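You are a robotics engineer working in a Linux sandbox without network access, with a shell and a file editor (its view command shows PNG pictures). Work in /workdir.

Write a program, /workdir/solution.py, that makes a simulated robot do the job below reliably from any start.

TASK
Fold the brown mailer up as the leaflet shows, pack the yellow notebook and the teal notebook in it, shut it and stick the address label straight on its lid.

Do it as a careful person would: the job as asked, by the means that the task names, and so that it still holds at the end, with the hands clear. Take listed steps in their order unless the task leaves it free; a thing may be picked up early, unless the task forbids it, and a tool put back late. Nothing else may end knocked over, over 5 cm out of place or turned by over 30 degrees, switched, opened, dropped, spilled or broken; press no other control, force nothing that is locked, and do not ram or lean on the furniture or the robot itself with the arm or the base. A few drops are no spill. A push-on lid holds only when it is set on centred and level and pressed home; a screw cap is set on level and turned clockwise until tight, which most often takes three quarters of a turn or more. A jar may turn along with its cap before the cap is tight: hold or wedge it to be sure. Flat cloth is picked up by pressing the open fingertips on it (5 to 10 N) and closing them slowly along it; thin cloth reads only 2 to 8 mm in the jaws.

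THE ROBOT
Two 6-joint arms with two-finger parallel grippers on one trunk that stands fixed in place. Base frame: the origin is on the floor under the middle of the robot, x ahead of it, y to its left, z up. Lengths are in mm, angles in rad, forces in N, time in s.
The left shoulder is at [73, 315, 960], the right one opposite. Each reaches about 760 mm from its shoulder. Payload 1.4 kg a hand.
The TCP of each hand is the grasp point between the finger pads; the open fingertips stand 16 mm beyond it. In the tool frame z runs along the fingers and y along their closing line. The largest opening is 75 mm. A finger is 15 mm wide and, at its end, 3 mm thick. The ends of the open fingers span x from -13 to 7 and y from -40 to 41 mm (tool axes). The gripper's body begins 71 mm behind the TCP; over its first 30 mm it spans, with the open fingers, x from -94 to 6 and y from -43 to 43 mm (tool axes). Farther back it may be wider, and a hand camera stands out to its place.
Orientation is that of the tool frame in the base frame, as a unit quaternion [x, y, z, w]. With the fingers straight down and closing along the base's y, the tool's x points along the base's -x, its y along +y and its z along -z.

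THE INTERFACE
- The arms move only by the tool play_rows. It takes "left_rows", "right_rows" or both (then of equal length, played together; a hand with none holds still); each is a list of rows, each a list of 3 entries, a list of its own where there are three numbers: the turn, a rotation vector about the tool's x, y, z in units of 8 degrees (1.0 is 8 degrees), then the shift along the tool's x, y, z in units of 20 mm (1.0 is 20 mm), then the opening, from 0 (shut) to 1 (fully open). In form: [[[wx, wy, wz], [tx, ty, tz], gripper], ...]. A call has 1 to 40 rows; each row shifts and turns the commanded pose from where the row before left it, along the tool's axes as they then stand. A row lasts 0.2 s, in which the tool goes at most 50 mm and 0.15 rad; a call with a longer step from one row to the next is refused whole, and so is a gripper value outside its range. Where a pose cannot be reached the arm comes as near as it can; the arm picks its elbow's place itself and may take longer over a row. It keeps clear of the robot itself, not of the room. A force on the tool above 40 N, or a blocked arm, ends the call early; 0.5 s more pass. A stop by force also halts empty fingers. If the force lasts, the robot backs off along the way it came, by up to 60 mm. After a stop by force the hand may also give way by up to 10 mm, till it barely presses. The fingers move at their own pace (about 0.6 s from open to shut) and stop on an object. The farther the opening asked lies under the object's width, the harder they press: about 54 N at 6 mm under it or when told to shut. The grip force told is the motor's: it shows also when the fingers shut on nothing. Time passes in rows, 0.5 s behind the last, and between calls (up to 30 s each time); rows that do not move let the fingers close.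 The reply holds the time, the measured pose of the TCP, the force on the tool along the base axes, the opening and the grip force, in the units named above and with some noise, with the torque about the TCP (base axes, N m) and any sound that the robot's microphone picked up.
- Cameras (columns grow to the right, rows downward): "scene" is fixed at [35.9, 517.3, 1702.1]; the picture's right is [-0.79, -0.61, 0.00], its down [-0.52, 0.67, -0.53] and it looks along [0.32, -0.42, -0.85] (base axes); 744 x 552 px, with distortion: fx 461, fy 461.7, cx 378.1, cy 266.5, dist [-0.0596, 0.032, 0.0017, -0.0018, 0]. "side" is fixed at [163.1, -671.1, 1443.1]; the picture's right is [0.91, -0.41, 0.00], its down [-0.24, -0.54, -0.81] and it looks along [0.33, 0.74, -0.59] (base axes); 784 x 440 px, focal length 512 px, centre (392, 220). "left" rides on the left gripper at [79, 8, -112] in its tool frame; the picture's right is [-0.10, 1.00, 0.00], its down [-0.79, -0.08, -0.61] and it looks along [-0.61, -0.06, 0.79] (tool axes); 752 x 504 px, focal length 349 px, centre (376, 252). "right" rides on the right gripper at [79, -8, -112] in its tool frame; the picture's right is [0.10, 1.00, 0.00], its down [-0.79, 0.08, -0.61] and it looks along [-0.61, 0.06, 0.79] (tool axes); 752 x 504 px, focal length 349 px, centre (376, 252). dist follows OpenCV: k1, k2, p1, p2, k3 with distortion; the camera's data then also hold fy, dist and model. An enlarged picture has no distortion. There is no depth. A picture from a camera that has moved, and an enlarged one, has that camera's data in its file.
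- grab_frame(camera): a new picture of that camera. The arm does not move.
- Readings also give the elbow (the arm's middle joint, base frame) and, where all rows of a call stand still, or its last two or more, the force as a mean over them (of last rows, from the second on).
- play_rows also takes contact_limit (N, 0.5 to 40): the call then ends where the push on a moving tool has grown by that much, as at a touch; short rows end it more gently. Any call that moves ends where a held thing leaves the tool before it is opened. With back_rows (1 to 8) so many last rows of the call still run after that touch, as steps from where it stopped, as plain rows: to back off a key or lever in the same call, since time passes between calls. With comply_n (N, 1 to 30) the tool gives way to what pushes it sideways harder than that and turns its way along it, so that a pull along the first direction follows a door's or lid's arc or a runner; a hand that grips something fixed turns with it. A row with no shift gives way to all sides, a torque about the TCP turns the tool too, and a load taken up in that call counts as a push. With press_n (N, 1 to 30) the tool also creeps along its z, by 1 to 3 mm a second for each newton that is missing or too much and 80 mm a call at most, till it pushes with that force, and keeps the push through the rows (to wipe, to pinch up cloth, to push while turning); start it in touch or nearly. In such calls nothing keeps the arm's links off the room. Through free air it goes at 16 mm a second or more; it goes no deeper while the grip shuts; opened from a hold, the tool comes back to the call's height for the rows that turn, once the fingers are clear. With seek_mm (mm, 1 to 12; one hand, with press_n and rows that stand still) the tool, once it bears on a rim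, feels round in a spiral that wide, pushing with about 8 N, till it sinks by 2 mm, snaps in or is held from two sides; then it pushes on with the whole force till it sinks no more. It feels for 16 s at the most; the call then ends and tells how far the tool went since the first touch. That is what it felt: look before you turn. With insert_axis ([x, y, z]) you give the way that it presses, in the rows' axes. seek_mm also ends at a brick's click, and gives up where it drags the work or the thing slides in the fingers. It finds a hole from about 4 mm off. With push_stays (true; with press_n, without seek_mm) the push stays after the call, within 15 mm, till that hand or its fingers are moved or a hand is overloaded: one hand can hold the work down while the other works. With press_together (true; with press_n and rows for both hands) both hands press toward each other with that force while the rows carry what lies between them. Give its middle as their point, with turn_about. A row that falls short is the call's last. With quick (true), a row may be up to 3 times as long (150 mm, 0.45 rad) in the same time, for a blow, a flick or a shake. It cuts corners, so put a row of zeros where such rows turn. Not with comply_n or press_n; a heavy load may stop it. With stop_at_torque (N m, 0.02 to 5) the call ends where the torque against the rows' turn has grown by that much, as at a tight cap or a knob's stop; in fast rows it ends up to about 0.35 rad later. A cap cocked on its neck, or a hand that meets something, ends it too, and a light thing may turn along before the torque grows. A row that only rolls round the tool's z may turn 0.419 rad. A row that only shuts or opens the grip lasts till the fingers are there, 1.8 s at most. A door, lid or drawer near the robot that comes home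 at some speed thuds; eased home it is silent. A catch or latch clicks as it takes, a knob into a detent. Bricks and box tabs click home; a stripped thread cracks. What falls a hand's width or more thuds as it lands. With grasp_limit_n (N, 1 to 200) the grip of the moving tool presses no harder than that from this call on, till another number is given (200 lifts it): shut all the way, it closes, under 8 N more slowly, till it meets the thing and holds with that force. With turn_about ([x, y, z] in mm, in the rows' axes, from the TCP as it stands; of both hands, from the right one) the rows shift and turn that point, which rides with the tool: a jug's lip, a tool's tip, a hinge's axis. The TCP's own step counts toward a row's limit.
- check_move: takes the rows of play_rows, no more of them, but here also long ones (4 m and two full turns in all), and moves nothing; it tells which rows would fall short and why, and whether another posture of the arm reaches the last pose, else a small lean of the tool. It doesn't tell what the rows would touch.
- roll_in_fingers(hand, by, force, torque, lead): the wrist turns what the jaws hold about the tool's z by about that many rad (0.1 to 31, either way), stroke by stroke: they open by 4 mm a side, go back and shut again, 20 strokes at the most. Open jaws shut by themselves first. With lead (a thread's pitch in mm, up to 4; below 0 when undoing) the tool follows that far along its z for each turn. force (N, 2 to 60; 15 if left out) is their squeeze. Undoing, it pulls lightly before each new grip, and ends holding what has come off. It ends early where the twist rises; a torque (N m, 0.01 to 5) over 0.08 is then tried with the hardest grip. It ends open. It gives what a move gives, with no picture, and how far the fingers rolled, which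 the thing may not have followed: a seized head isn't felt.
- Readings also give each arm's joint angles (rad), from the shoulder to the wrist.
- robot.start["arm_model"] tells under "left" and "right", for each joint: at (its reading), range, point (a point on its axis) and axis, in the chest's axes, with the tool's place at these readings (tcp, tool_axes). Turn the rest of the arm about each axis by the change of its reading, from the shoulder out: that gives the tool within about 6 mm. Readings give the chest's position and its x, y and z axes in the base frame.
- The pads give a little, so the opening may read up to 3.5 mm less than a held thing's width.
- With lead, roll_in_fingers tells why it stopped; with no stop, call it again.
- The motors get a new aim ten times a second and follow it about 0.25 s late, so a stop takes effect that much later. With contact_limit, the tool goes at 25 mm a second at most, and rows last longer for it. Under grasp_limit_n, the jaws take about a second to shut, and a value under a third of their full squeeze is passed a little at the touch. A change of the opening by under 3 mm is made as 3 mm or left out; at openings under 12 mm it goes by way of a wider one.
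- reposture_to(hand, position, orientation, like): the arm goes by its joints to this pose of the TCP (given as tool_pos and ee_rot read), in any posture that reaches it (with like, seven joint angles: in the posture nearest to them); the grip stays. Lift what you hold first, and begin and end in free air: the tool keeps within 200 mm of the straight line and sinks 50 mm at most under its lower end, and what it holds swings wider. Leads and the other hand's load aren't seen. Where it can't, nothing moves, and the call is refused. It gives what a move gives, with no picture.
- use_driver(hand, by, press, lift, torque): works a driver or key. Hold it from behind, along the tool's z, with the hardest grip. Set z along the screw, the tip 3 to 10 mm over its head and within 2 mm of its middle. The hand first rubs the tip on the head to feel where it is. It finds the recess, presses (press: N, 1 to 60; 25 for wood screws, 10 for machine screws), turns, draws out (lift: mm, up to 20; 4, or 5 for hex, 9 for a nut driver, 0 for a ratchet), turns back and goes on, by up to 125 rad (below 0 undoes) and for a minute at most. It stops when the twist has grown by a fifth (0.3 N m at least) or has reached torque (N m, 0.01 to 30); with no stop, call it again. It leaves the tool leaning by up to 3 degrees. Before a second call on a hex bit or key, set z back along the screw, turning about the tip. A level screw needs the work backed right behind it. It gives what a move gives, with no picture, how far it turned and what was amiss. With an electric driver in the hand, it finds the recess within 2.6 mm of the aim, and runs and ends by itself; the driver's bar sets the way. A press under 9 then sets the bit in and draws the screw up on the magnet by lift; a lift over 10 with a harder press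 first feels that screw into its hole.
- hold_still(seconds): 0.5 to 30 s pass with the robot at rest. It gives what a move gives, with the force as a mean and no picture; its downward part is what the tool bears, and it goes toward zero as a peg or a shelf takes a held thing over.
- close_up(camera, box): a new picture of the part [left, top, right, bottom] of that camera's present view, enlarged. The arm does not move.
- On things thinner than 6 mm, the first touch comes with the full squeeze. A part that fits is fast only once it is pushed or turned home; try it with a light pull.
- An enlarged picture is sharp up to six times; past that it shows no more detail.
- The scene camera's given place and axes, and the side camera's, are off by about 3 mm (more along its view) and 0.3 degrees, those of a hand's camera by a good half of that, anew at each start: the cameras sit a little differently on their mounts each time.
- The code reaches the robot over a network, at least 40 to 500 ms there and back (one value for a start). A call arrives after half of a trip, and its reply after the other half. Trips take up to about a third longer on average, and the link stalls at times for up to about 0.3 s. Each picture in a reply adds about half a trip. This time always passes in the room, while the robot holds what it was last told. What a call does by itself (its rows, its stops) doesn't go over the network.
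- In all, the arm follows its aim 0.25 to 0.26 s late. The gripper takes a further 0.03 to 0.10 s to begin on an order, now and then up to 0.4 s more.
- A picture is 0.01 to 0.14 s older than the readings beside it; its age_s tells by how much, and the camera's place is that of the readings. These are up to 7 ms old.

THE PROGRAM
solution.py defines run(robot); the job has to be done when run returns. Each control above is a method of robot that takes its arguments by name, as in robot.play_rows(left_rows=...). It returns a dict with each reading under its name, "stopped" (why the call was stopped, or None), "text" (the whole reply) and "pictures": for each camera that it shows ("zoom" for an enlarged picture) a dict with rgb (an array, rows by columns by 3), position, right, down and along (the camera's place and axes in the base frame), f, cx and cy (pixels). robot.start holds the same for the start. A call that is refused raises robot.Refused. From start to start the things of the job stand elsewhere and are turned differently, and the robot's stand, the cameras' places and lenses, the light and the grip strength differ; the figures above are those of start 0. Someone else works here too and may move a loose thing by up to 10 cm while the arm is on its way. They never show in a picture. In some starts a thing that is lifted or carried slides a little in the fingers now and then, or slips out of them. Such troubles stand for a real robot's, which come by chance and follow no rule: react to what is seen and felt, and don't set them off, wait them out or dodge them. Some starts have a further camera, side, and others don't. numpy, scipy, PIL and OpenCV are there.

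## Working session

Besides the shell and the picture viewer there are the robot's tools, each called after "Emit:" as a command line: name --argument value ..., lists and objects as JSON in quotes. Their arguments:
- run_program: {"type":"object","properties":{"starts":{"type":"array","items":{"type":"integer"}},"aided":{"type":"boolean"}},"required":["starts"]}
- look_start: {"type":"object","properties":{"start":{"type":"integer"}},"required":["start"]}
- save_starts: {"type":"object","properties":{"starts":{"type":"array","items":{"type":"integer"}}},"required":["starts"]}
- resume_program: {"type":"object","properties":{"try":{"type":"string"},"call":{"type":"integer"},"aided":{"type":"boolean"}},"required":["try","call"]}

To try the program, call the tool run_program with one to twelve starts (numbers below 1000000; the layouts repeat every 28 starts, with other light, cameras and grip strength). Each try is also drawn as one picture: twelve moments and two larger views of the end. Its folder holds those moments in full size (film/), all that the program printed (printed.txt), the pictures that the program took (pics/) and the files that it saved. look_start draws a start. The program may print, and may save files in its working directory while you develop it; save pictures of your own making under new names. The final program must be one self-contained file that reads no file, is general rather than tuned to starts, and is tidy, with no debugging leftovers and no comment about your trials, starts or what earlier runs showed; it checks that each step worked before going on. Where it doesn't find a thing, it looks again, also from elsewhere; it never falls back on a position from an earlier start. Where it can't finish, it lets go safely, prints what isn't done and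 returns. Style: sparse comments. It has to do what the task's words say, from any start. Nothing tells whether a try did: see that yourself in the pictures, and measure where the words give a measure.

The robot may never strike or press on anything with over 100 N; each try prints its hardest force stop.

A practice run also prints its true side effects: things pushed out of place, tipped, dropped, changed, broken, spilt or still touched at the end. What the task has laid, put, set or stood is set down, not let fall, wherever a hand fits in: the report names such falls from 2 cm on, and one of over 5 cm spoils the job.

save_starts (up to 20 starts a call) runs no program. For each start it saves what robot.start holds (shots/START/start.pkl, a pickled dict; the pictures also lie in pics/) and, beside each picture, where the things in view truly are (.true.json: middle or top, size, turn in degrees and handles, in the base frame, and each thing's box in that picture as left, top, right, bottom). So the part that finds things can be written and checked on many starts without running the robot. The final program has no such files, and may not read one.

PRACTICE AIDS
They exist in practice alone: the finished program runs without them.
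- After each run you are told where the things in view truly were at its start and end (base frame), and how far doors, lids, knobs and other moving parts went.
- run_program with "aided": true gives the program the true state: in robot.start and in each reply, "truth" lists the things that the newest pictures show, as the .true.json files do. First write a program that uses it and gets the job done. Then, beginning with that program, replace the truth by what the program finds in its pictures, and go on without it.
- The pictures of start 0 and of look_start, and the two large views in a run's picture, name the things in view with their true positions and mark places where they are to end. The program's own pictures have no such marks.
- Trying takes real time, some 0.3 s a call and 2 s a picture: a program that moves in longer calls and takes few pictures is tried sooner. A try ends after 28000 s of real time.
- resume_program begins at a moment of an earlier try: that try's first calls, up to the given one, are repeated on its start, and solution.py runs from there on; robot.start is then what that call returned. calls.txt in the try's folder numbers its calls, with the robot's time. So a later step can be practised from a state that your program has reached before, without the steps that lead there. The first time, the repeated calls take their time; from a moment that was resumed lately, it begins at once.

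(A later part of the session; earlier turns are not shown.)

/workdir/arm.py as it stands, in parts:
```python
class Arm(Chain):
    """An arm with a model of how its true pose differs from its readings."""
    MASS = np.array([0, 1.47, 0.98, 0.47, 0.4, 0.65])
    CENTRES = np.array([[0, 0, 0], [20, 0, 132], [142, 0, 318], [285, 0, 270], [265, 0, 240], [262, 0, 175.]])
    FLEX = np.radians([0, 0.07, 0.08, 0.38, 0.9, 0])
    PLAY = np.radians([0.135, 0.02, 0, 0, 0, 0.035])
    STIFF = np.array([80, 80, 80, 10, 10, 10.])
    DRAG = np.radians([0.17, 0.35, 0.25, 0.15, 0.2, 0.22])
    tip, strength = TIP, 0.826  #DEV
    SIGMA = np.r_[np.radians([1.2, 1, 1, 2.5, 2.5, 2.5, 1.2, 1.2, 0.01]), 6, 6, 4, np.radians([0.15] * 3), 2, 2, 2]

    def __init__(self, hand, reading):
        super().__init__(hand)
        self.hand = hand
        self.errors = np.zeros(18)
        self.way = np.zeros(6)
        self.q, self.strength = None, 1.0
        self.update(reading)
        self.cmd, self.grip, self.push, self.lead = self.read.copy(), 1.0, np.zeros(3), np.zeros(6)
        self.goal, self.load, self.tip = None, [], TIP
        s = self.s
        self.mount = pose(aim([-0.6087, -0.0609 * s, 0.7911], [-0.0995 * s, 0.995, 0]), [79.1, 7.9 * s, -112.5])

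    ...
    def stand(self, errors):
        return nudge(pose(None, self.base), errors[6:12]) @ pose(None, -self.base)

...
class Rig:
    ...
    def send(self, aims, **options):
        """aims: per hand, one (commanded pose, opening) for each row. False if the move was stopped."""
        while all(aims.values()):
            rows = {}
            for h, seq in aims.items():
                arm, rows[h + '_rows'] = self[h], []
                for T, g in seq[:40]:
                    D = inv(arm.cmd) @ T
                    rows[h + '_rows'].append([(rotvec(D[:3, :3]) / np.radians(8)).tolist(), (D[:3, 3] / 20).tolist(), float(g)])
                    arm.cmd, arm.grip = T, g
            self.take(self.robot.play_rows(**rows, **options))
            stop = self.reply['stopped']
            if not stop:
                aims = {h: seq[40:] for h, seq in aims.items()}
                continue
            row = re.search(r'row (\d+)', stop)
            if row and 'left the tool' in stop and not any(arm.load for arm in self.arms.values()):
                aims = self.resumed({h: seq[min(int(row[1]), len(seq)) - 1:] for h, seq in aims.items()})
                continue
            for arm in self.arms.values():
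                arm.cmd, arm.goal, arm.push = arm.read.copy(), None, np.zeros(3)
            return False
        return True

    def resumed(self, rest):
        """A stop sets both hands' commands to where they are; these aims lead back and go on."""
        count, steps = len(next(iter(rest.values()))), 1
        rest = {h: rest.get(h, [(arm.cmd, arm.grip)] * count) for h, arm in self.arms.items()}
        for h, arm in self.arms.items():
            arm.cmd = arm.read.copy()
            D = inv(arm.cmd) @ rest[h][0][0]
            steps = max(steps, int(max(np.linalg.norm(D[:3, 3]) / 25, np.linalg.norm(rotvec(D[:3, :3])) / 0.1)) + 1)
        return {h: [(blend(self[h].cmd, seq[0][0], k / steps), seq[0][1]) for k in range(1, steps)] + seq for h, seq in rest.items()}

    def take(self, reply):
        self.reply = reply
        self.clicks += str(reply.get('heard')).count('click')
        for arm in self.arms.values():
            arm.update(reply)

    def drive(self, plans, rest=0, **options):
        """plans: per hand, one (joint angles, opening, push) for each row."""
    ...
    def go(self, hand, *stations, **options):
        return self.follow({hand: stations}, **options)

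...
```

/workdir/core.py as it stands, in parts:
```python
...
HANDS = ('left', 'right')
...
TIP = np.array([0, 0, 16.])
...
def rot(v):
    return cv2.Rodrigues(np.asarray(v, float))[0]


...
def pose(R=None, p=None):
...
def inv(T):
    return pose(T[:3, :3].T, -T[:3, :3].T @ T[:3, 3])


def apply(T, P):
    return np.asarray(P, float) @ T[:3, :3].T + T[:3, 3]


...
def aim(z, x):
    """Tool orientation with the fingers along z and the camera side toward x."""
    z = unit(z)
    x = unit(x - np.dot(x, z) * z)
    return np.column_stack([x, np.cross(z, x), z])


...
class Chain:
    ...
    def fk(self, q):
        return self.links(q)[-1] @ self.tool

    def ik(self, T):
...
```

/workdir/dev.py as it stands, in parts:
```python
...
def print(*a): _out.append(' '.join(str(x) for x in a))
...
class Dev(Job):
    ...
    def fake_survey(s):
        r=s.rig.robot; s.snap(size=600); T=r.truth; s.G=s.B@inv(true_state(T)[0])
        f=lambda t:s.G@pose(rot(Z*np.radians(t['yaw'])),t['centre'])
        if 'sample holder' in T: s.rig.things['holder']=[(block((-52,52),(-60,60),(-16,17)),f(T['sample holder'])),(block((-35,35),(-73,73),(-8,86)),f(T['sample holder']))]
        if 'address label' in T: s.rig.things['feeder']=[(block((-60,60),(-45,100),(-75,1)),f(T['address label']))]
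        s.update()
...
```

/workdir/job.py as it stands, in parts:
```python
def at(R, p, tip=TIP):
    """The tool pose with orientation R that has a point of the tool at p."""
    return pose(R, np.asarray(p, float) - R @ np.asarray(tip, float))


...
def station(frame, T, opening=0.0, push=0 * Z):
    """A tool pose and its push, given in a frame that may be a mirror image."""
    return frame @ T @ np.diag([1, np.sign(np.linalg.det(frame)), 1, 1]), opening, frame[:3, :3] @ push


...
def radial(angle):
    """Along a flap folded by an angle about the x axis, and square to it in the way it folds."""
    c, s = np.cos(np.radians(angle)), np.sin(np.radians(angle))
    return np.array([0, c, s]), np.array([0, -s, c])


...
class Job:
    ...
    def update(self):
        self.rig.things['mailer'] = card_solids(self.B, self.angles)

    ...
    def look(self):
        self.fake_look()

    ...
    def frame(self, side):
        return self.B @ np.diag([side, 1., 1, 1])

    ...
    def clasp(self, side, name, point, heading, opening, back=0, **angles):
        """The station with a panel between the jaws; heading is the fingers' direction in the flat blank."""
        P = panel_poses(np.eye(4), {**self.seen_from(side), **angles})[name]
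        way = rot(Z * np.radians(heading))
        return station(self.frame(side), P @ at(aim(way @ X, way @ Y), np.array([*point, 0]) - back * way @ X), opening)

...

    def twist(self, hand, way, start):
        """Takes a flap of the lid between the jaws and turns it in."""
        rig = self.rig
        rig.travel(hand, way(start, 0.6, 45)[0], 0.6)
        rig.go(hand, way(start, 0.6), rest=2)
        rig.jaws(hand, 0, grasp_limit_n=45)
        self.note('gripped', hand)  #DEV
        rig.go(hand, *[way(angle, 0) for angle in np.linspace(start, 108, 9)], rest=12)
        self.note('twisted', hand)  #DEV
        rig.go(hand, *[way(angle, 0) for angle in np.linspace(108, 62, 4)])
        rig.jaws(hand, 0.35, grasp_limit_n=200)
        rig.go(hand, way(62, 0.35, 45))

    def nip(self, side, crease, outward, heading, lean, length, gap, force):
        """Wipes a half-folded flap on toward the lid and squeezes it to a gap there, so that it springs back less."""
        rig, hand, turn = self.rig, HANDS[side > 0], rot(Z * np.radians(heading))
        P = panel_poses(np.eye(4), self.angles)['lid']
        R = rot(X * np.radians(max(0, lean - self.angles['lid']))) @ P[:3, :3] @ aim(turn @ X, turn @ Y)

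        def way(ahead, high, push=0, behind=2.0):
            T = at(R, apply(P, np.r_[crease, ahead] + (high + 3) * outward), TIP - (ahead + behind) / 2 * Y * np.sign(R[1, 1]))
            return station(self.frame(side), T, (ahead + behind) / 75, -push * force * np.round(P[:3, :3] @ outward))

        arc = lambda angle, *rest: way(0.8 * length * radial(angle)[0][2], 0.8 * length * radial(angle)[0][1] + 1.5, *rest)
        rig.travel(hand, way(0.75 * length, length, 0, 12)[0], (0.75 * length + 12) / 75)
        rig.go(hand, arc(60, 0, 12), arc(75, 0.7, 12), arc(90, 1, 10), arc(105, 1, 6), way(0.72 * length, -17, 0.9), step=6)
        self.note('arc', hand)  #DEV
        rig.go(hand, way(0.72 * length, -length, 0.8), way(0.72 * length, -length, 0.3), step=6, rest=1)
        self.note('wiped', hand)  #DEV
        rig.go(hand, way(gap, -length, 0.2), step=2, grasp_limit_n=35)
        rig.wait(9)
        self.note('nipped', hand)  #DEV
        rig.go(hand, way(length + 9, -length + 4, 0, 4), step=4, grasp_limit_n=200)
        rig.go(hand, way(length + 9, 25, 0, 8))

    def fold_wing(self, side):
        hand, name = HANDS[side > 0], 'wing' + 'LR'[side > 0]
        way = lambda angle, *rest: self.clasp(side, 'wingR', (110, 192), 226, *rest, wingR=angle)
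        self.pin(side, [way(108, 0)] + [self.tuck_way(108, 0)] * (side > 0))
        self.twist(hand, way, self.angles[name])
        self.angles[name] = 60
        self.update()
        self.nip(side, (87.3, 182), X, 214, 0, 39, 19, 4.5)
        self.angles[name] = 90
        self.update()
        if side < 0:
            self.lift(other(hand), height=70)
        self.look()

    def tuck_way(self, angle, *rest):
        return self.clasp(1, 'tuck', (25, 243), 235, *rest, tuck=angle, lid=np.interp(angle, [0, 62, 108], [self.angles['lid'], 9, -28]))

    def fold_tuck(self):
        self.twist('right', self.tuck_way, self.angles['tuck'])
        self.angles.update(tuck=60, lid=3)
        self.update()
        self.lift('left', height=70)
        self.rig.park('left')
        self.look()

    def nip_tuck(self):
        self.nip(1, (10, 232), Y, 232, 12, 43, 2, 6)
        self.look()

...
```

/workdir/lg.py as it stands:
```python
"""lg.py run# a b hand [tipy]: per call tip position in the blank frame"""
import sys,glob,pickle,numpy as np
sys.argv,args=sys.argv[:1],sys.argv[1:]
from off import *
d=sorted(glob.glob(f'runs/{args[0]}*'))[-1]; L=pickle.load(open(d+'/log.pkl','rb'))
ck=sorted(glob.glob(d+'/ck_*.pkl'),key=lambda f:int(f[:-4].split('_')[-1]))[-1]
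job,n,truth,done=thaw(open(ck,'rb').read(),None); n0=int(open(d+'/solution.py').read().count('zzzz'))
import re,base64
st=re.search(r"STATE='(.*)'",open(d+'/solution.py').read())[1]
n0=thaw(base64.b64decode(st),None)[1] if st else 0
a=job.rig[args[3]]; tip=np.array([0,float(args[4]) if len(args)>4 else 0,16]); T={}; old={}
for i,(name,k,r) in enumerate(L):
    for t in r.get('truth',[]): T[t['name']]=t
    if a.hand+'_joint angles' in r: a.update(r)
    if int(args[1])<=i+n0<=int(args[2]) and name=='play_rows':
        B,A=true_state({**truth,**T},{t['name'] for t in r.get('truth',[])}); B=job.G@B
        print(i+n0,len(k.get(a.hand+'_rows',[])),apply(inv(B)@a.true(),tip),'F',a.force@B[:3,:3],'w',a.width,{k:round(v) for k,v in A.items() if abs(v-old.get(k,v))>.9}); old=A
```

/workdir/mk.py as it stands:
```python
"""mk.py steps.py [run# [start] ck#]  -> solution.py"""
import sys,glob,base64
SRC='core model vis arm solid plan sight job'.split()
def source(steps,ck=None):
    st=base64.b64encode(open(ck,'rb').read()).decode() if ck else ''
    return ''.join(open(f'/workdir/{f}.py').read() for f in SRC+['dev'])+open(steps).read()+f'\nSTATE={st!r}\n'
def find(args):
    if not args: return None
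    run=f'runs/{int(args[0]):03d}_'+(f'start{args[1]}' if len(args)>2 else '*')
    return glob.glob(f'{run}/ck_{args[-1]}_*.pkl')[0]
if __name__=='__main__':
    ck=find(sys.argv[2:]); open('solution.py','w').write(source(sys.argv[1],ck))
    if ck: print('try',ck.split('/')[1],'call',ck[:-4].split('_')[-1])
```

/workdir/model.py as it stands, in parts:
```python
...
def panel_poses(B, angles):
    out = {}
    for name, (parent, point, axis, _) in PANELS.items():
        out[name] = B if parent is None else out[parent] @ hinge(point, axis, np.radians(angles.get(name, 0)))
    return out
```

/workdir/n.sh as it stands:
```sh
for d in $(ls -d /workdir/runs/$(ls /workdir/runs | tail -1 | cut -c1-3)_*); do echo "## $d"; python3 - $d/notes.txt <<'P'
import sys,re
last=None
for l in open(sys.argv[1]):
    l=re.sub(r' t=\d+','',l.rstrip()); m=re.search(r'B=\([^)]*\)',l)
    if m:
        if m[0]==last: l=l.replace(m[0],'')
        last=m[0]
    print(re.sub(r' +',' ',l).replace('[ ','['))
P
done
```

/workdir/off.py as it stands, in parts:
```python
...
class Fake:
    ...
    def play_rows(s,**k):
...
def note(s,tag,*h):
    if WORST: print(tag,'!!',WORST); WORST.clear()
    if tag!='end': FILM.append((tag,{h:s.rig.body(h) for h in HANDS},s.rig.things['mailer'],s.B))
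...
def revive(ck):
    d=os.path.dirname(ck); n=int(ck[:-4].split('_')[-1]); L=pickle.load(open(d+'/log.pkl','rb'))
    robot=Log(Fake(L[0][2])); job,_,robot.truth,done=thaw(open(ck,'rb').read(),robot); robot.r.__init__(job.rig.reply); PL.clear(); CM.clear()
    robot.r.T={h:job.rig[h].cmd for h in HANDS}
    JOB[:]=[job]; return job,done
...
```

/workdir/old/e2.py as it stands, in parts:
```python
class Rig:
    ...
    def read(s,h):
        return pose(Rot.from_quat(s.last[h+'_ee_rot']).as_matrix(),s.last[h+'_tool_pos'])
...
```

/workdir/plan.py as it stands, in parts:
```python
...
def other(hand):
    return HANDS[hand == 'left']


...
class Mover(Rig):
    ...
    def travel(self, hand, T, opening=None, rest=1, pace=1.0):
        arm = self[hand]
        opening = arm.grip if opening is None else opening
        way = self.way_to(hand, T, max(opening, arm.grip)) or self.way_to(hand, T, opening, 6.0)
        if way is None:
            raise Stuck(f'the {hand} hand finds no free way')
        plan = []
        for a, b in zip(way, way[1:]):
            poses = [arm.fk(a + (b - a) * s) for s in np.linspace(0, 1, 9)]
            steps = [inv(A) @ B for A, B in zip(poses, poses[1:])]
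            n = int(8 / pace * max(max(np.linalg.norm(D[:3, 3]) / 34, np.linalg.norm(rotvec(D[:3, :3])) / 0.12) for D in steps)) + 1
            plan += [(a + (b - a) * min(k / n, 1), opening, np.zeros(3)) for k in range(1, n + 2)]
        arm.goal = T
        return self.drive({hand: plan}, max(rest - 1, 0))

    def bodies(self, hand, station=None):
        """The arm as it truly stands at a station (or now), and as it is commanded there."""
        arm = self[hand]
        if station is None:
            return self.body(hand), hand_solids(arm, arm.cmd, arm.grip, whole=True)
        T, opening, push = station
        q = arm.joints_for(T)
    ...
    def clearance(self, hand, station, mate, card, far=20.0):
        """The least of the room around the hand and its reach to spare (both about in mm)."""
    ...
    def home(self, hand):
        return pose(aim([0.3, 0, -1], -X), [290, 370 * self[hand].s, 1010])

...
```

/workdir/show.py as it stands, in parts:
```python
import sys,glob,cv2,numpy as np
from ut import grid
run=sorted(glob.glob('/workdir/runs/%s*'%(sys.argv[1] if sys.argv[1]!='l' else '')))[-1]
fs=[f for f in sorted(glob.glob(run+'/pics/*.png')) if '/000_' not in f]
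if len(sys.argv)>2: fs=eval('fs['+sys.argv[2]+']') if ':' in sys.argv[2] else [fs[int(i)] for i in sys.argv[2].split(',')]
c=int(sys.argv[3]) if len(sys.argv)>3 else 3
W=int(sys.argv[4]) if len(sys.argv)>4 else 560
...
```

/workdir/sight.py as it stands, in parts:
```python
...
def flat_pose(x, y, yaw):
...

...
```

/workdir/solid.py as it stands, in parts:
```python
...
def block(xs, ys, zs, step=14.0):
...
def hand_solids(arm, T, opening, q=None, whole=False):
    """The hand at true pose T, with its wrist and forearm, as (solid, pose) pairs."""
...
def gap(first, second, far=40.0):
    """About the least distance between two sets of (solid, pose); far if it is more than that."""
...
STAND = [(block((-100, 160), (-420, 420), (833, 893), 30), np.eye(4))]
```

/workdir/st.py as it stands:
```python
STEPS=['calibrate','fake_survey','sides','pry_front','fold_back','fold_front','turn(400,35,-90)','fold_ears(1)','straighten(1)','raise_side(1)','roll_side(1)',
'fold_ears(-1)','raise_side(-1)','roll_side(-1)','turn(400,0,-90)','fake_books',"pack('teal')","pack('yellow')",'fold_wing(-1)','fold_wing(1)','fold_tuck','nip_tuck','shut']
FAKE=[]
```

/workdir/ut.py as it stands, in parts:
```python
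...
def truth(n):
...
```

View /workdir/v/a.jpg

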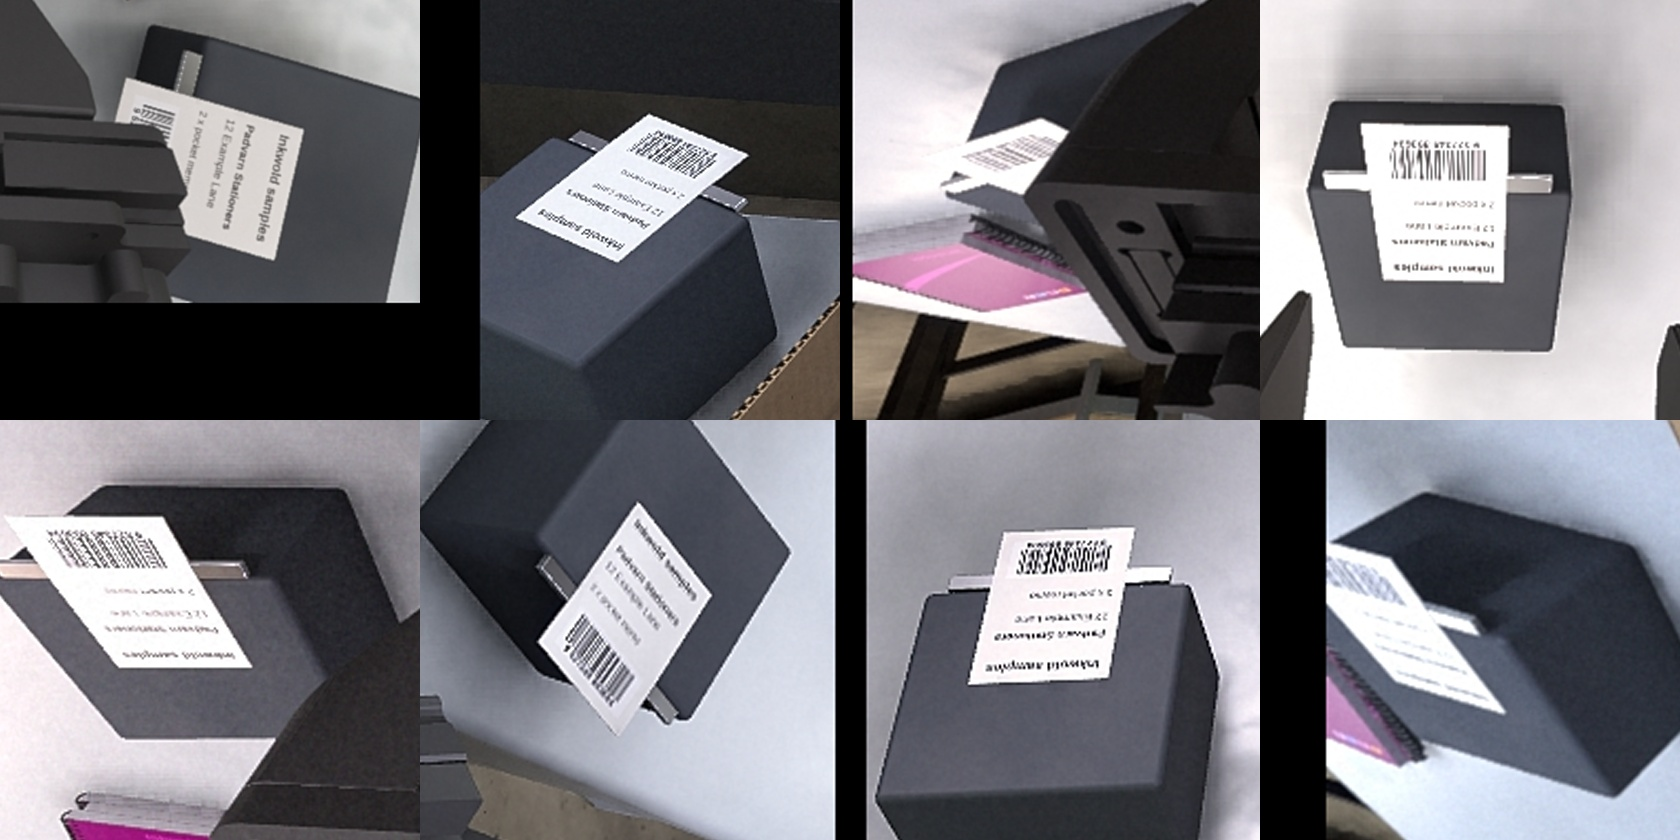

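```bash
cd /workdir && cat > q.py <<'E'
import sys; sys.argv=sys.argv[:1]
from off import *
import ut
job,done=revive(mk.find(['57','18'])); rig=job.rig
def grip(phi,psi,cam,p):
    return at(rot(-X*np.radians(phi))@rot(Z*np.radians(psi))@aim(Y,cam*X),p)
def ok(hand,T,opening,card):
    mate=rig.bodies(other(hand),(rig.home(other(hand)),1,0*Z))
    return rig.clearance(hand,(T,opening,0*Z),mate,card)
PSI=(-80,-60,-40,-20,0,20,40,60,80); PHI=(0,15,30,45,60)
rig.things={'stand':STAND}
def table(L,p,op,card):
    s=''
    for hand in HANDS:
        for cam in (1,-1):
            s+=' |'+''.join(next((str(i) for i,phi in enumerate(PHI) if ok(hand,L@grip(phi,psi,cam,p),op,card)>8),'.') for psi in PSI)
    return s
print(' '*24,'left cam+  left cam-  right cam+ right cam-   (psi -80..80, digit = least phi/15)')
T=[(n,ut.truth(n)['address label']) for n in range(28)]
for n,t in sorted(T,key=lambda x:x[1]['centre'][0]):
    L=pose(rot(Z*np.radians(t['yaw'])),t['centre'])
    card=[(block((-60,60),(-9,99),(-75,0)),L),(block((-50,50),(-19,-9),(-7,0)),L)]
    print(f"{n:2d} {t['centre'][0]:.0f} {t['centre'][1]:.0f} {t['yaw']:5.0f}",table(L,[0,-31,0],.4,card))
for x in (380,420,460):
    L=pose(rot(-Z*np.pi/2),[x,0,811]); print('lid',x,'        ',table(L,[0,-31,8],.15,[(block((-100,100),(-64,64),(-51,0)),L)]))
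E
python q.py
```

```text
                         left cam+  left cam-  right cam+ right cam-   (psi -80..80, digit = least phi/15)
19 278 -277  -113  |......... |344...... |..3...... |.........
10 291 -187   -93  |......... |.444..... |..4444.4. |......4..
 4 308 -336  -109  |......... |034...... |..23444.. |.....44..
 7 362 -301   -87  |......... |233...... |.22343... |...43322.
18 375 -206  -108  |.012..... |11222.... |..2222444 |.....44..
26 381 -324   -61  |......... |.3....... |..44..... |.442112..
12 393 -377   -82  |.0....... |1........ |.2233.... |.333211..
 9 403 -283   -74  |.0....... |232...... |.1233.... |..33221..
 3 408 -492   -54  |......... |......... |......... |.3111....
 2 411 -460   -84  |......... |......... |.222..... |3322111..
17 423 -237   -68  |.0....... |032...... |.12232... |.222211..
 0 429 -273   -84  |.00...... |012...... |.11222... |..222211.
 1 431 -350  -124  |..0001... |.001..... |..1112233 |....2232.
11 438 -232  -108  |.0001.... |00022.... |..1122232 |.....222.
27 461 -432  -128  |......... |......... |..111222. |...12221.
23 463 -406  -109  |......... |......... |.111222.. |..122211.
 6 470 -310   -94  |.000..... |000...... |.111222.. |..122211.
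21 489 -255   -76  |.000..... |000...... |.112221.. |.1222112.
20 490 -404  -121  |......... |......... |..011222. |...12211.
 5 493 -323   -75  |.00...... |01....... |.12221... |.222111..
16 501 -273   -75  |.000..... |001...... |.11221... |.122111..
24 519 -202   -87  |.0000.... |0000..... |.1011211. |..112110.
25 520 -297  -118  |..0000... |.000..... |..1111222 |....1221.
 8 530 -225  -101  |.00000... |00001.... |..0111221 |...11211.
13 545 -441  -120  |......... |......... |..011111. |...11110.
15 568 -345   -91  |......... |......... |.011111.. |.1111102.
22 583 -292   -88  |..0...... |.1....... |.001111.. |.1111101.
14 597 -300   -76  |......... |......... |.011110.. |0111100..
lid 380           |......... |...434... |...434... |.........
lid 420           |......... |...434... |...434... |.........
lid 460           |......... |...434... |...434... |.........
```

```bash
cd /workdir
sed -i 's/\[self.tuck_way(108, 0)\] \* (side > 0)/[self.tuck_way(angle, 0) for angle in (108, 85, 62) if side > 0]/' job.py && python off.py st.py 57 18 | grep -v "^[-a-z0-9 ]* !! {'[a-z]* lid': [-0-9.]*}$"; python mk.py st.py 57 18
```

```text
fit right [-35.9  -8.8  64.6  40.8 276.9] 20.0
== fold_wing(-1) 8.7s cpu, t=775
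fit left [-39.4 -11.6  64.3  38.9 315.5] 10.4
    why [{'card topL': 11, 'card innerL': 10, 'card wingL': 11}, {'card topL': 11, 'card innerL': 10, 'card wingL': 11}, {'card topL': 11, 'card innerL': 10, 'card wingL': 11}, {'card topL': 11, 'card innerL': 10, 'card wingL': 11}]
== fold_wing(1) 3.3s cpu, t=827
== fold_tuck 0.6s cpu, t=853
== nip_tuck 0.4s cpu, t=870
== shut 0.4s cpu, t=894
try 057_start19 call 316
```

Emit:
resume_program --try "057_start19" --call 316 --aided true

```text
start 19: the program ran to its end; ended at 984 s after 83 calls; force stops 0; side effects: sampler flap is still touched; picture: runs/060_start19/film.png
truly, at the start (base frame, mm): brown mailer middle [400.0, 119.0, 761.0], turned 163.0 degrees; yellow notebook middle [401.0, 386.0, 815.0], turned 180.0 degrees; brown mailer inside top [399.0, 116.0, 763.0], turned 163.0 degrees; teal notebook middle [405.0, 330.0, 815.0], turned 180.0 degrees; address label middle [278.0, -277.0, 835.0], turned -113.0 degrees; brown mailer right front ear middle [309.0, 237.0, 761.0], turned to -0.0 degrees (shut 90.0, open 0.0); brown mailer right lid wing middle [249.0, -16.0, 761.0], turned to 0.0 degrees (shut 90.0, open 0.0); brown mailer right back ear middle [258.0, 74.0, 761.0], turned to 0.0 degrees (shut 90.0, open 0.0); brown mailer right outer wall middle [283.0, 156.0, 761.0], turned to 0.0 degrees (shut 90.0, open 0.0); brown mailer lid middle [349.0, -44.0, 761.0], turned to -0.0 degrees (shut 90.0, open 0.0); brown mailer right wall top middle [257.0, 164.0, 761.0], turned to 0.0 degrees (shut 90.0, open 0.0); brown mailer right inner wall middle [232.0, 172.0, 761.0], turned to 0.0 degrees (shut 90.0, open 0.0); brown mailer back wall middle [374.0, 37.0, 761.0],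 turned to -0.0 degrees (shut 90.0, open 0.0); brown mailer front wall middle [426.0, 202.0, 761.0], turned to 0.0 degrees (shut 90.0, open 0.0); sample holder middle [403.0, 358.0, 776.0], turned -85.0 degrees; brown mailer tuck flap middle [325.0, -122.0, 761.0], turned to -0.0 degrees (shut 90.0, open 0.0)
truly, at the end (base frame, mm): brown mailer middle [422.0, 6.0, 761.0], turned -88.0 degrees; yellow notebook middle [435.0, 2.0, 774.0], turned 2.0 degrees; brown mailer inside top [426.0, 6.0, 763.0], turned -88.0 degrees; teal notebook middle [436.0, 1.0, 767.0], turned 2.0 degrees; address label middle [278.0, -277.0, 835.0], turned -113.0 degrees; brown mailer tuck flap middle [356.0, 3.0, 873.0], turned to -4.5 degrees (shut 90.0, open 0.0); brown mailer lid middle [428.0, 6.0, 836.0], turned to 62.9 degrees (shut 90.0, open 0.0); brown mailer front wall middle [359.0, 4.0, 785.0], turned to 90.4 degrees (shut 90.0, open 0.0); brown mailer right lid wing middle [421.0, -81.0, 822.0], turned to 91.1 degrees (shut 90.0, open 0.0); brown mailer right wall top middle [425.0, -89.0, 810.0], turned to 86.6 degrees (shut 90.0, open 0.0); brown mailer right front ear middle [390.0, -90.0, 784.0], turned to 89.5 degrees (shut 90.0, open 0.0); brown mailer left lid wing middle [416.0, 92.0, 822.0], turned to 91.7 degrees (shut 90.0, open 0.0); brown mailer right inner wall middle [425.0, -86.0, 786.0], turned to 92.5 degrees (shut 90.0, open 0.0); brown mailer right outer wall middle [425.0, -93.0, 786.0], turned to 89.4 degrees (shut 90.0, open 0.0); brown mailer left wall top middle [419.0, 101.0, 810.0], turned to 86.2 degrees (shut 90.0, open 0.0); brown mailer left front ear middle [384.0, 100.0, 784.0], turned to 89.5 degrees (shut 90.0, open 0.0)
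truly, parts that move: brown mailer right front ear turns from 90 (shut) to 0 (open) degrees: -0 at the start, -26.7 to 147.5 on the way, 89.5 at the end; brown mailer right lid wing turns from 90 (shut) to 0 (open) degrees: 0 at the start, -0.2 to 152.9 on the way, 91.1 at the end; brown mailer right back ear turns from 90 (shut) to 0 (open) degrees: 0 at the start, -25.2 to 148.1 on the way, 89.6 at the end; brown mailer right outer wall turns from 90 (shut) to 0 (open) degrees: 0 at the start, 0 to 90.6 on the way, 89.4 at the end; brown mailer lid turns from 90 (shut) to 0 (open) degrees: -0 at the start, -13.6 to 88.3 on the way, 62.9 at the end; brown mailer right wall top turns from 90 (shut) to 0 (open) degrees: 0 at the start, 0 to 97.9 on the way, 86.6 at the end; brown mailer right inner wall turns from 90 (shut) to 0 (open) degrees: 0 at the start, 0 to 110.2 on the way, 92.5 at the end; brown mailer back wall turns from 90 (shut) to 0 (open) degrees: -0 at the start, -0 to 145.1 on the way, 91.6 at the end
```

```bash
cd /workdir && sh n.sh; python show.py l -8: 4 420
```

```text
## /workdir/runs/060_start19
== fold_wing(-1)
fit right [-35.9 -8.8 64.6 40.8 276.9] 20.0
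gripped #322 B=(399.7,0.7,-89.1) |l e=[-0.7 -0.1 -1.4] F=[-0.6 -0.5 1.2] w=2
twisted #323 B=(400.0,0.7,-89.2) wingL=107 |l e=[-1.2 -1.1 -2.5] F=[-0.2 -0.3 0.4] w=2
arc #328 B=(400.2,0.7,-89.0) wingL=132 |l e=[7.1 -1.5 6. ] F=[2.2 -0.2 -0. ] w=31
wiped #329 wingL=135 |l e=[6. -0.7 6. ] F=[-0.1 0.1 -0.4] w=30
 [330] stopped in r .. stopped in row 3 (left hand): the held thing left the tool; the commanded pose is now the measured one
nipped #332 back=90 wingL=154 |l e=[6.6 -1.5 5.8] F=[-0.3 0.2 -0.4] w=20
done 115s #338 B=(400.1,0.7,-88.9) lid=5 wingL=92
== fold_wing(1)
fit left [-44. -8.1 73.7 38. 317.6] 10.1
gripped #345 B=(400.2,0.7,-89.1) |r e=[4.2 0.1 -7.1] F=[-0.4 -0. 1.8] w=2
twisted #346 B=(399.6,0.6,-89.2) wingR=107 |r e=[0.5 -3.7 -6.5] F=[0.3 0.2 0.9] w=2
arc #351 wingR=130 |r e=[-4.8 -2.7 0.7] F=[-3.4 1.2 0.2] w=30
wiped #352 wingR=136 |r e=[-4.3 -1.9 0.6] F=[-0.6 0.9 0.8] w=30
nipped #354 B=(399.6,0.3,-89.4) wingR=153 |r e=[-3.7 -2.3 -0.1] F=[-0.5 0.5 0.8] w=21
done 108s #359 B=(399.7,0.2,-89.3) wingR=91
== fold_tuck
gripped #362 B=(399.6,0.3,-89.4) lid=6 tuck=-1 |r e=[1.2 -1.3 -9. ] F=[-0.2 0.2 1.9] w=2
twisted #363 B=(403.6,0.6,-87.7) lid=-14 back=84 tuck=100 |r e=[1. -0.4 7.7] F=[-3.2 7.3 -2.3] w=2
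done 53s #371 B=(402.5,0.5,-88.0) lid=1 back=91 tuck=56
== nip_tuck
arc #373 B=(402.6,0.4,-88.0 z764 t3) lid=-4 back=90 |r e=[4.3 18.5 7.4] F=[-2.7 -1.6 -6.8] w=33
wiped #374 B=(402.6,0.6,-88.1) lid=1 tuck=70 |r e=[5. 9.6 -1.7] F=[-1.6 -1.3 -1.5] w=34
nipped #376 lid=-2 |r e=[6. 0.7 0.7] F=[-3.3 1.3 -3.2] w=33
done 45s #381 B=(402.5,0.7,-88.0) lid=2 tuck=56
== shut
lid 17 #384 lid=3 tuck=49 |r e=[-0.8 18.4 11.2] F=[-1.5 -1.1 -6.6] w=28
lid 32 #385 lid=10 back=91 tuck=40 |r e=[-0.9 26. 28. ] F=[-3.7 -0.7 -11.5] w=29
lid 47 #386 B=(422.3,7.9,-88.6) lid=47 tuck=-4 |r e=[-6.3 1. 11.9] F=[-0.8 0.7 -5.9] w=28
lid 62 #387 B=(425.6,5.7,-88.0) lid=70 tuck=-30 |r e=[-2.4 -5.1 -5.3] F=[0.5 0.7 -1.8] w=28
lid 77 #388 lid=80 tuck=-35 |r e=[-1.9 -1. -3.9] F=[0.1 0.2 -2.3] w=32
lid 92 #389 lid=88 |r e=[-0.4 2.4 5.6] F=[-1.3 0.5 -7.1] w=36
press 6 #392 |r e=[0.1 2.3 5.2] F=[-1.2 0. -10.3] w=36
press 12 #393 |r e=[0.8 2.3 4.5] F=[-1.2 0.1 -16.1] w=36
off #395 lid=63 tuck=-4 |r e=[1.8 -0.2 -5.1] F=[-0.3 0.1 1.2] w=38
later #398 
done 95s #399 
/workdir/runs/060_start19 8
```

View /workdir/v/a.jpg

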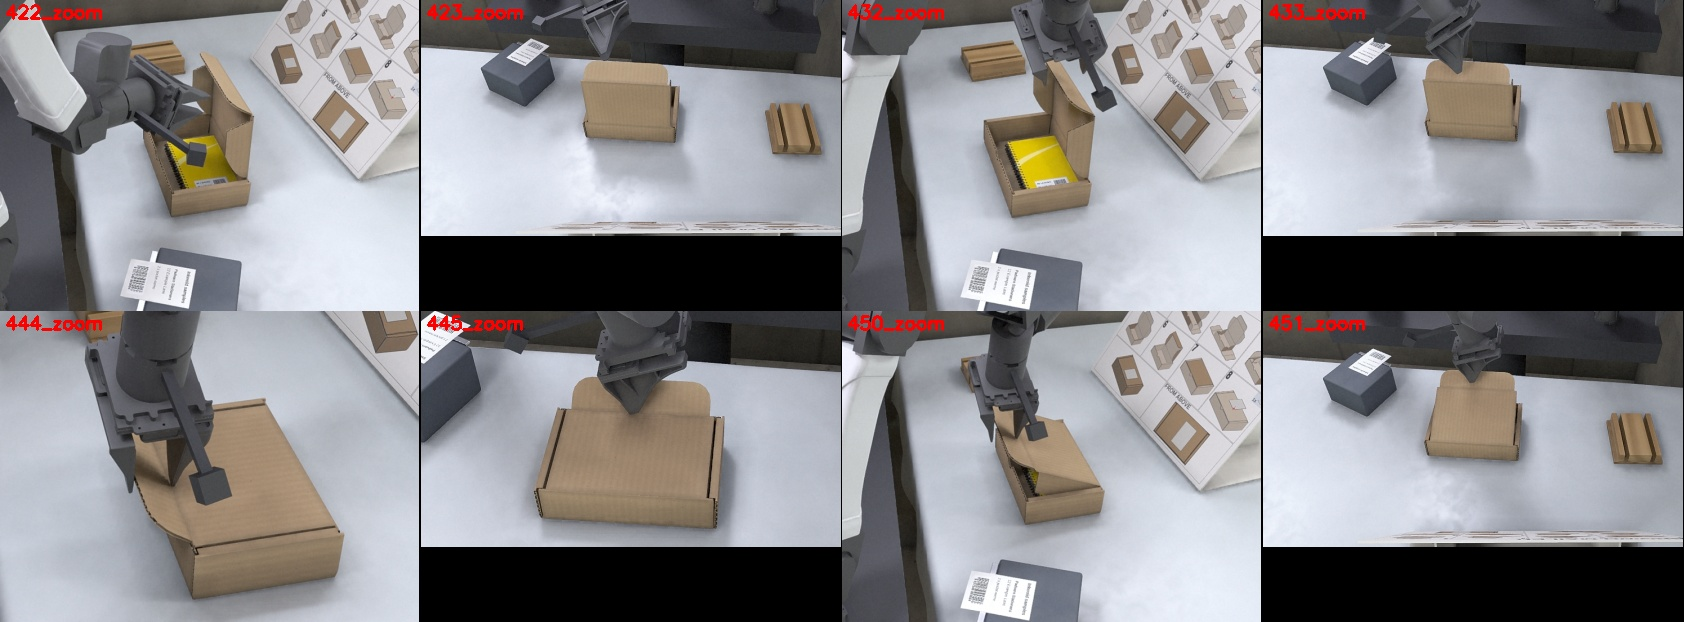

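```bash
cd /workdir
cat > q.py <<'E'
import sys; sys.argv=sys.argv[:1]
from off import *
job,done=revive(mk.find(['57','18'])); rig=job.rig; a=rig['right']
def lim(T):
    T=inv(a.stand(a.errors))@T; q=a.ik(T)[0]-a.errors[:6]; m=np.minimum(q-a.LO,a.HI-q); m=np.r_[m,q[2]-.55]
    return f'j{m.argmin()+1}:{100*m.min():4.0f}'
for bx,by in ((400,0),(440,0),(400,-60),(440,-60),(370,0)):
  job.B=flat_pose(bx,by,-np.pi/2); print(bx,by)
  for heading in (200,212,224,236,250):
    out=''
    for ang,lid in ((0,3),(0,18),(40,10),(80,0),(110,-10),(122,-15),(130,-15)):
        T=job.clasp(1,'tuck',(55 if heading<220 else 25,250),heading,0,tuck=ang,lid=lid)[0]
        out+=f' {lim(T)}/{gap(hand_solids(a,T,0)[:17],STAND):.0f}'
    print('  ',heading,out)
L=pickle.load(open('runs/060_start19/log.pkl','rb'))
for i in range(12,17): print(i+316,L[i][0],L[i][2].get('right_tool_pos'),L[i][2].get('left_tool_pos'),L[i][2].get('stopped'))
E
python q.py; python lg.py 060 371 380 right
```

```text
400 0
   200  j5:  35/40 j5:  42/40 j5:  52/40 j4:  26/40 j4: -12/40 j4: -21/40 j4: -33/40
   212  j5:  56/40 j5:  65/40 j3:  62/40 j4:  26/40 j4: -22/40 j4: -33/40 j4: -46/40
   224  j4:  62/40 j5:  93/40 j3:  71/40 j4:  32/40 j4: -22/30 j4: -34/40 j4: -47/40
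   236  j4:  40/40 j4:  89/40 j3:  80/40 j4:  39/40 j4: -22/22 j4: -36/35 j4: -51/37
   250  j4:  12/40 j4:  67/40 j3:  95/40 j4:  52/40 j4: -19/18 j4: -35/30 j4: -51/36
440 0
   200  j5:  34/40 j5:  40/40 j5:  49/40 j4:  37/40 j4:   1/40 j4:  -8/40 j4: -20/40
   212  j5:  55/40 j5:  63/40 j5:  77/40 j4:  36/40 j4:  -9/40 j4: -20/40 j4: -33/40
   224  j4:  48/40 j5:  90/40 j6:  85/40 j4:  40/40 j4: -10/40 j4: -22/40 j4: -35/40
   236  j7:  19/40 j4:  82/40 j6:  89/40 j4:  46/40 j4: -11/40 j4: -25/40 j4: -38/40
   250  j7: -32/40 j4:  60/40 j6:  96/40 j4:  56/40 j4:  -8/40 j4: -23/40 j4: -39/40
400 -60
   200  j5:  29/40 j5:  31/40 j5:  35/40 j4:  30/40 j4: -19/40 j4: -32/40 j4: -46/40
   212  j5:  51/40 j5:  55/40 j3:  58/40 j4:  26/40 j4: -31/40 j4: -43/40 j4: -58/40
   224  j4:  53/40 j5:  84/40 j3:  61/40 j4:  26/40 j4: -34/30 j4: -46/40 j4: -60/40
   236  j4:  38/40 j4:  86/40 j3:  66/40 j4:  31/40 j4: -36/22 j4: -50/31 j4: -64/36
   250  j4:  20/40 j4:  70/40 j3:  78/40 j4:  41/40 j4: -33/16 j4: -49/31 j4: -64/28
440 -60
   200  j5:  29/40 j5:  31/40 j5:  34/40 j5:  36/40 j4:  -6/40 j4: -18/40 j4: -32/40
   212  j4:  45/40 j5:  55/40 j5:  62/40 j4:  35/40 j4: -16/40 j4: -29/40 j4: -43/40
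   224  j4:  40/40 j5:  83/40 j6:  76/40 j4:  35/40 j4: -20/40 j4: -32/40 j4: -46/40
   236  j4:  24/40 j4:  80/40 j3:  80/40 j4:  38/40 j4: -23/40 j4: -36/40 j4: -50/40
   250  j4:  -0/40 j4:  64/40 j6:  87/40 j4:  46/40 j4: -21/39 j4: -36/40 j4: -51/40
370 0
   200  j5:  35/40 j5:  43/40 j3:  52/40 j4:  19/40 j4: -21/40 j4: -31/40 j4: -43/40
   212  j5:  56/40 j5:  67/40 j3:  51/40 j4:  19/40 j4: -32/22 j4: -44/39 j4: -56/40
   224  j4:  70/40 j5:  96/40 j3:  61/40 j4:  27/40 j4: -31/11 j4: -44/25 j4: -57/25
   236  j4:  49/40 j4:  93/40 j3:  71/40 j4:  35/40 j4: -31/1 j4: -45/16 j4: -60/20
   250  j4:  24/40 j4:  70/40 j3:  88/40 j4:  49/40 j4: -26/-2 j4: -43/11 j4: -60/17
328 play_rows [380.2, -41.1, 781.0] [439.1, 76.0, 893.4] None
329 play_rows [380.3, -40.9, 781.0] [440.2, 55.3, 893.2] None
330 play_rows [385.0, -36.8, 784.8] [444.2, 55.6, 894.0] stopped in row 3 (left hand): the held thing left the tool; the commanded pose is now the measured one
331 play_rows [380.6, -40.8, 780.4] [445.2, 56.6, 893.4] None
332 hold_still [380.5, -40.5, 780.3] [445.4, 56.6, 893.5] None
372 24 [  9.1  42.5 213.3] F [ 1.5 -5.5 -1.7] w 44.1 {}
373 13 [ 14.2  61.3 165.4] F [1.2 4.  9.3] w 33.0 {'lid': -4, 'back': 90}
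374 7 [ 15.1  53.3 130.4] F [ 3.3 -3.1  2.1] w 33.7 {'lid': 1, 'tuck': 70}
375 8 [ 16.4  58.6 129.8] F [ 2.4 -4.3  3.3] w 32.9 {'lid': -2}
377 7 [ 15.   35.7 132. ] F [-1.5  5.2  1.6] w 55.9 {'lid': 3, 'tuck': 59}
378 6 [ 11.   34.2 194.3] F [-2.9  4.9 -0.5] w 58.9 {'lid': 2, 'tuck': 56}
```

```bash
cd /workdir && python - <<'E'
s=open('arm.py').read()
s=s.replace('''            self.take(self.robot.play_rows(**rows, **options))
            stop = self.reply['stopped']
            if not stop:
                aims = {h: seq[40:] for h, seq in aims.items()}
                continue
''','''            idle = {h: arm.read for h, arm in self.arms.items() if h not in aims}
            self.take(self.robot.play_rows(**rows, **options))
            stop = self.reply['stopped']
            if not stop:
                aims = {h: seq[40:] for h, seq in aims.items()}
                continue
            told = {h: (arm.cmd, arm.grip) for h, arm in self.arms.items()}
            for h, arm in self.arms.items():
                arm.cmd, arm.unsure = idle.get(h, arm.read).copy(), arm.unsure or h in aims
''').replace('''                aims = self.resumed({h: seq[min(int(row[1]), len(seq)) - 1:] for h, seq in aims.items()})
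                continue
            for arm in self.arms.values():
                arm.cmd, arm.goal, arm.push = arm.read.copy(), None, np.zeros(3)
''','''                aims = self.resumed({h: seq[min(int(row[1]), len(seq)) - 1:] for h, seq in aims.items()}, told)
                continue
            for arm in self.arms.values():
                arm.goal, arm.push = None, np.zeros(3)
''').replace("def resumed(self, rest):","def resumed(self, rest, told):").replace("rest.get(h, [(arm.cmd, arm.grip)] * count) for h, arm in self.arms.items()}","rest.get(h, [told[h]] * count) for h in HANDS}").replace("            arm.cmd = arm.read.copy()\n            D = inv","            D = inv")
s=s.replace("self.goal, self.load, self.tip = None, [], TIP","self.goal, self.load, self.tip, self.unsure = None, [], TIP, False").replace("tip, strength = TIP, 0.826  #DEV","tip, strength, unsure = TIP, 0.826, True  #DEV")
open('arm.py','w').write(s)
s=open('plan.py').read()
s=s.replace('''        arm.goal = T
        return self.drive({hand: plan}, max(rest - 1, 0))
''','''        arm.goal = T
        if not self.drive({hand: plan}, 4 if arm.unsure else max(rest - 1, 0)):
            return False
        if arm.unsure:  # after a stop, the command shows only in where the arm comes to rest in free air
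            print('resync', hand, (arm.fk(arm.q + arm.DRAG * arm.way) - arm.cmd)[:3, 3])  #DEV
            arm.cmd, arm.unsure = arm.fk(arm.q + arm.DRAG * arm.way), False
            return self.drive({hand: plan[-1:]}, rest)
        return True
''')
open('plan.py','w').write(s)
s=open('job.py').read()
s=s.replace("def twist(self, hand, way, start):","def twist(self, hand, way, start, most):").replace("np.linspace(start, 108, 9)], rest=12)","np.linspace(start, most, 9)], rest=12)").replace("np.linspace(108, 62, 4)])","np.linspace(most, 0.57 * most, 4)])").replace("way(62, 0.35, 45))","way(0.57 * most, 0.35, 45))")
s=s.replace("self.twist(hand, way, self.angles[name])","self.twist(hand, way, self.angles[name], 112)").replace("[way(108, 0)] + [self.tuck_way(angle, 0) for angle in (108, 85, 62) if side > 0]","[way(112, 0)] + [self.tuck_way(angle, 0) for angle in (88, 60) if side > 0]")
s=s.replace("(25, 243), 235, *rest, tuck=angle, lid=np.interp(angle, [0, 62, 108], [self.angles['lid'], 9, -28]))","(25, 255), 232, *rest, tuck=angle, lid=np.interp(angle, [0, 50, 88], [self.angles['lid'], 7, -7]))")
s=s.replace("self.twist('right', self.tuck_way, self.angles['tuck'])\n        self.angles.update(tuck=60, lid=3)","self.twist('right', self.tuck_way, self.angles['tuck'], 88)\n        self.angles.update(tuck=48, lid=3)")
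a=s.index("    def nip(self"); b=s.index("        self.note('arc', hand)  #DEV\n        rig.go(hand, way(0.72")
s=s[:a]+'''    def nip(self, side, name, crease, outward, heading, leans, length, gap, force):
        """Wipes a half-folded flap on toward the lid and squeezes it to a gap there, so that it springs back less."""
        rig, hand, turn = self.rig, HANDS[side > 0], rot(Z * np.radians(heading))
        P = panel_poses(np.eye(4), self.angles)['lid']

        def way(ahead, high, push=0, behind=2.0, lean=leans[-1]):
            R = rot(X * np.radians(max(0, lean - self.angles['lid']))) @ P[:3, :3] @ aim(turn @ X, turn @ Y)
            T = at(R, apply(P, np.r_[crease, ahead] + (high + 3) * outward), TIP - (ahead + behind) / 2 * Y * np.sign(R[1, 1]))
            return station(self.frame(side), T, (ahead + behind) / 75, -push * force * np.round(P[:3, :3] @ outward))

        def arc(angle, push, behind):
            _, high, ahead = length * radial(angle)[0] - 10 * radial(max(angle, leans[0] + 7))[0]
            return way(ahead, high + 2, push, behind, np.interp(angle, [60, 105], leans))

        start = self.angles[name]
        T, opening, _ = arc(start, 0, 14)
        rig.travel(hand, pose(None, 22 * self.frame(side)[:3, :3] @ P[:3, :3] @ outward) @ T, opening)
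        stations = [arc(angle, min(1, (angle - start) / 15), np.interp(angle, [90, 105], [14, 7])) for angle in np.linspace(start, 105, 7)]
        rig.go(hand, *stations, way(0.72 * length, -17, 0.9), step=6, turn=0.08)
'''+s[b:]
s=s.replace("self.nip(side, (87.3, 182), X, 214, 0, 39, 19, 4.5)","self.nip(side, name, (87.3, 182), X, 214, (0, 0), 39, 19, 4.5)").replace("self.nip(1, (10, 232), Y, 232, 12, 43, 2, 6)\n        self.look()","self.nip(1, 'tuck', (10, 232), Y, 232, (60, 12), 43, 2, 6)\n        self.angles['tuck'] = 104\n        self.look()\n        assert self.angles['tuck'] > 95  #DEV")
open('job.py','w').write(s)
E
python off.py st.py 60 20 | grep -v "^[-a-z0-9 ]* !! {'[a-z]* lid': [-0-9.]*}$"; python mk.py st.py 60 20
```

```text
resync right [-1.5 -0.7  4.9]
resync left [0. 0. 0.]
== fold_tuck 0.5s cpu, t=894
== nip_tuck 0.4s cpu, t=911
== shut 0.4s cpu, t=934
try 060_start19 call 359
```

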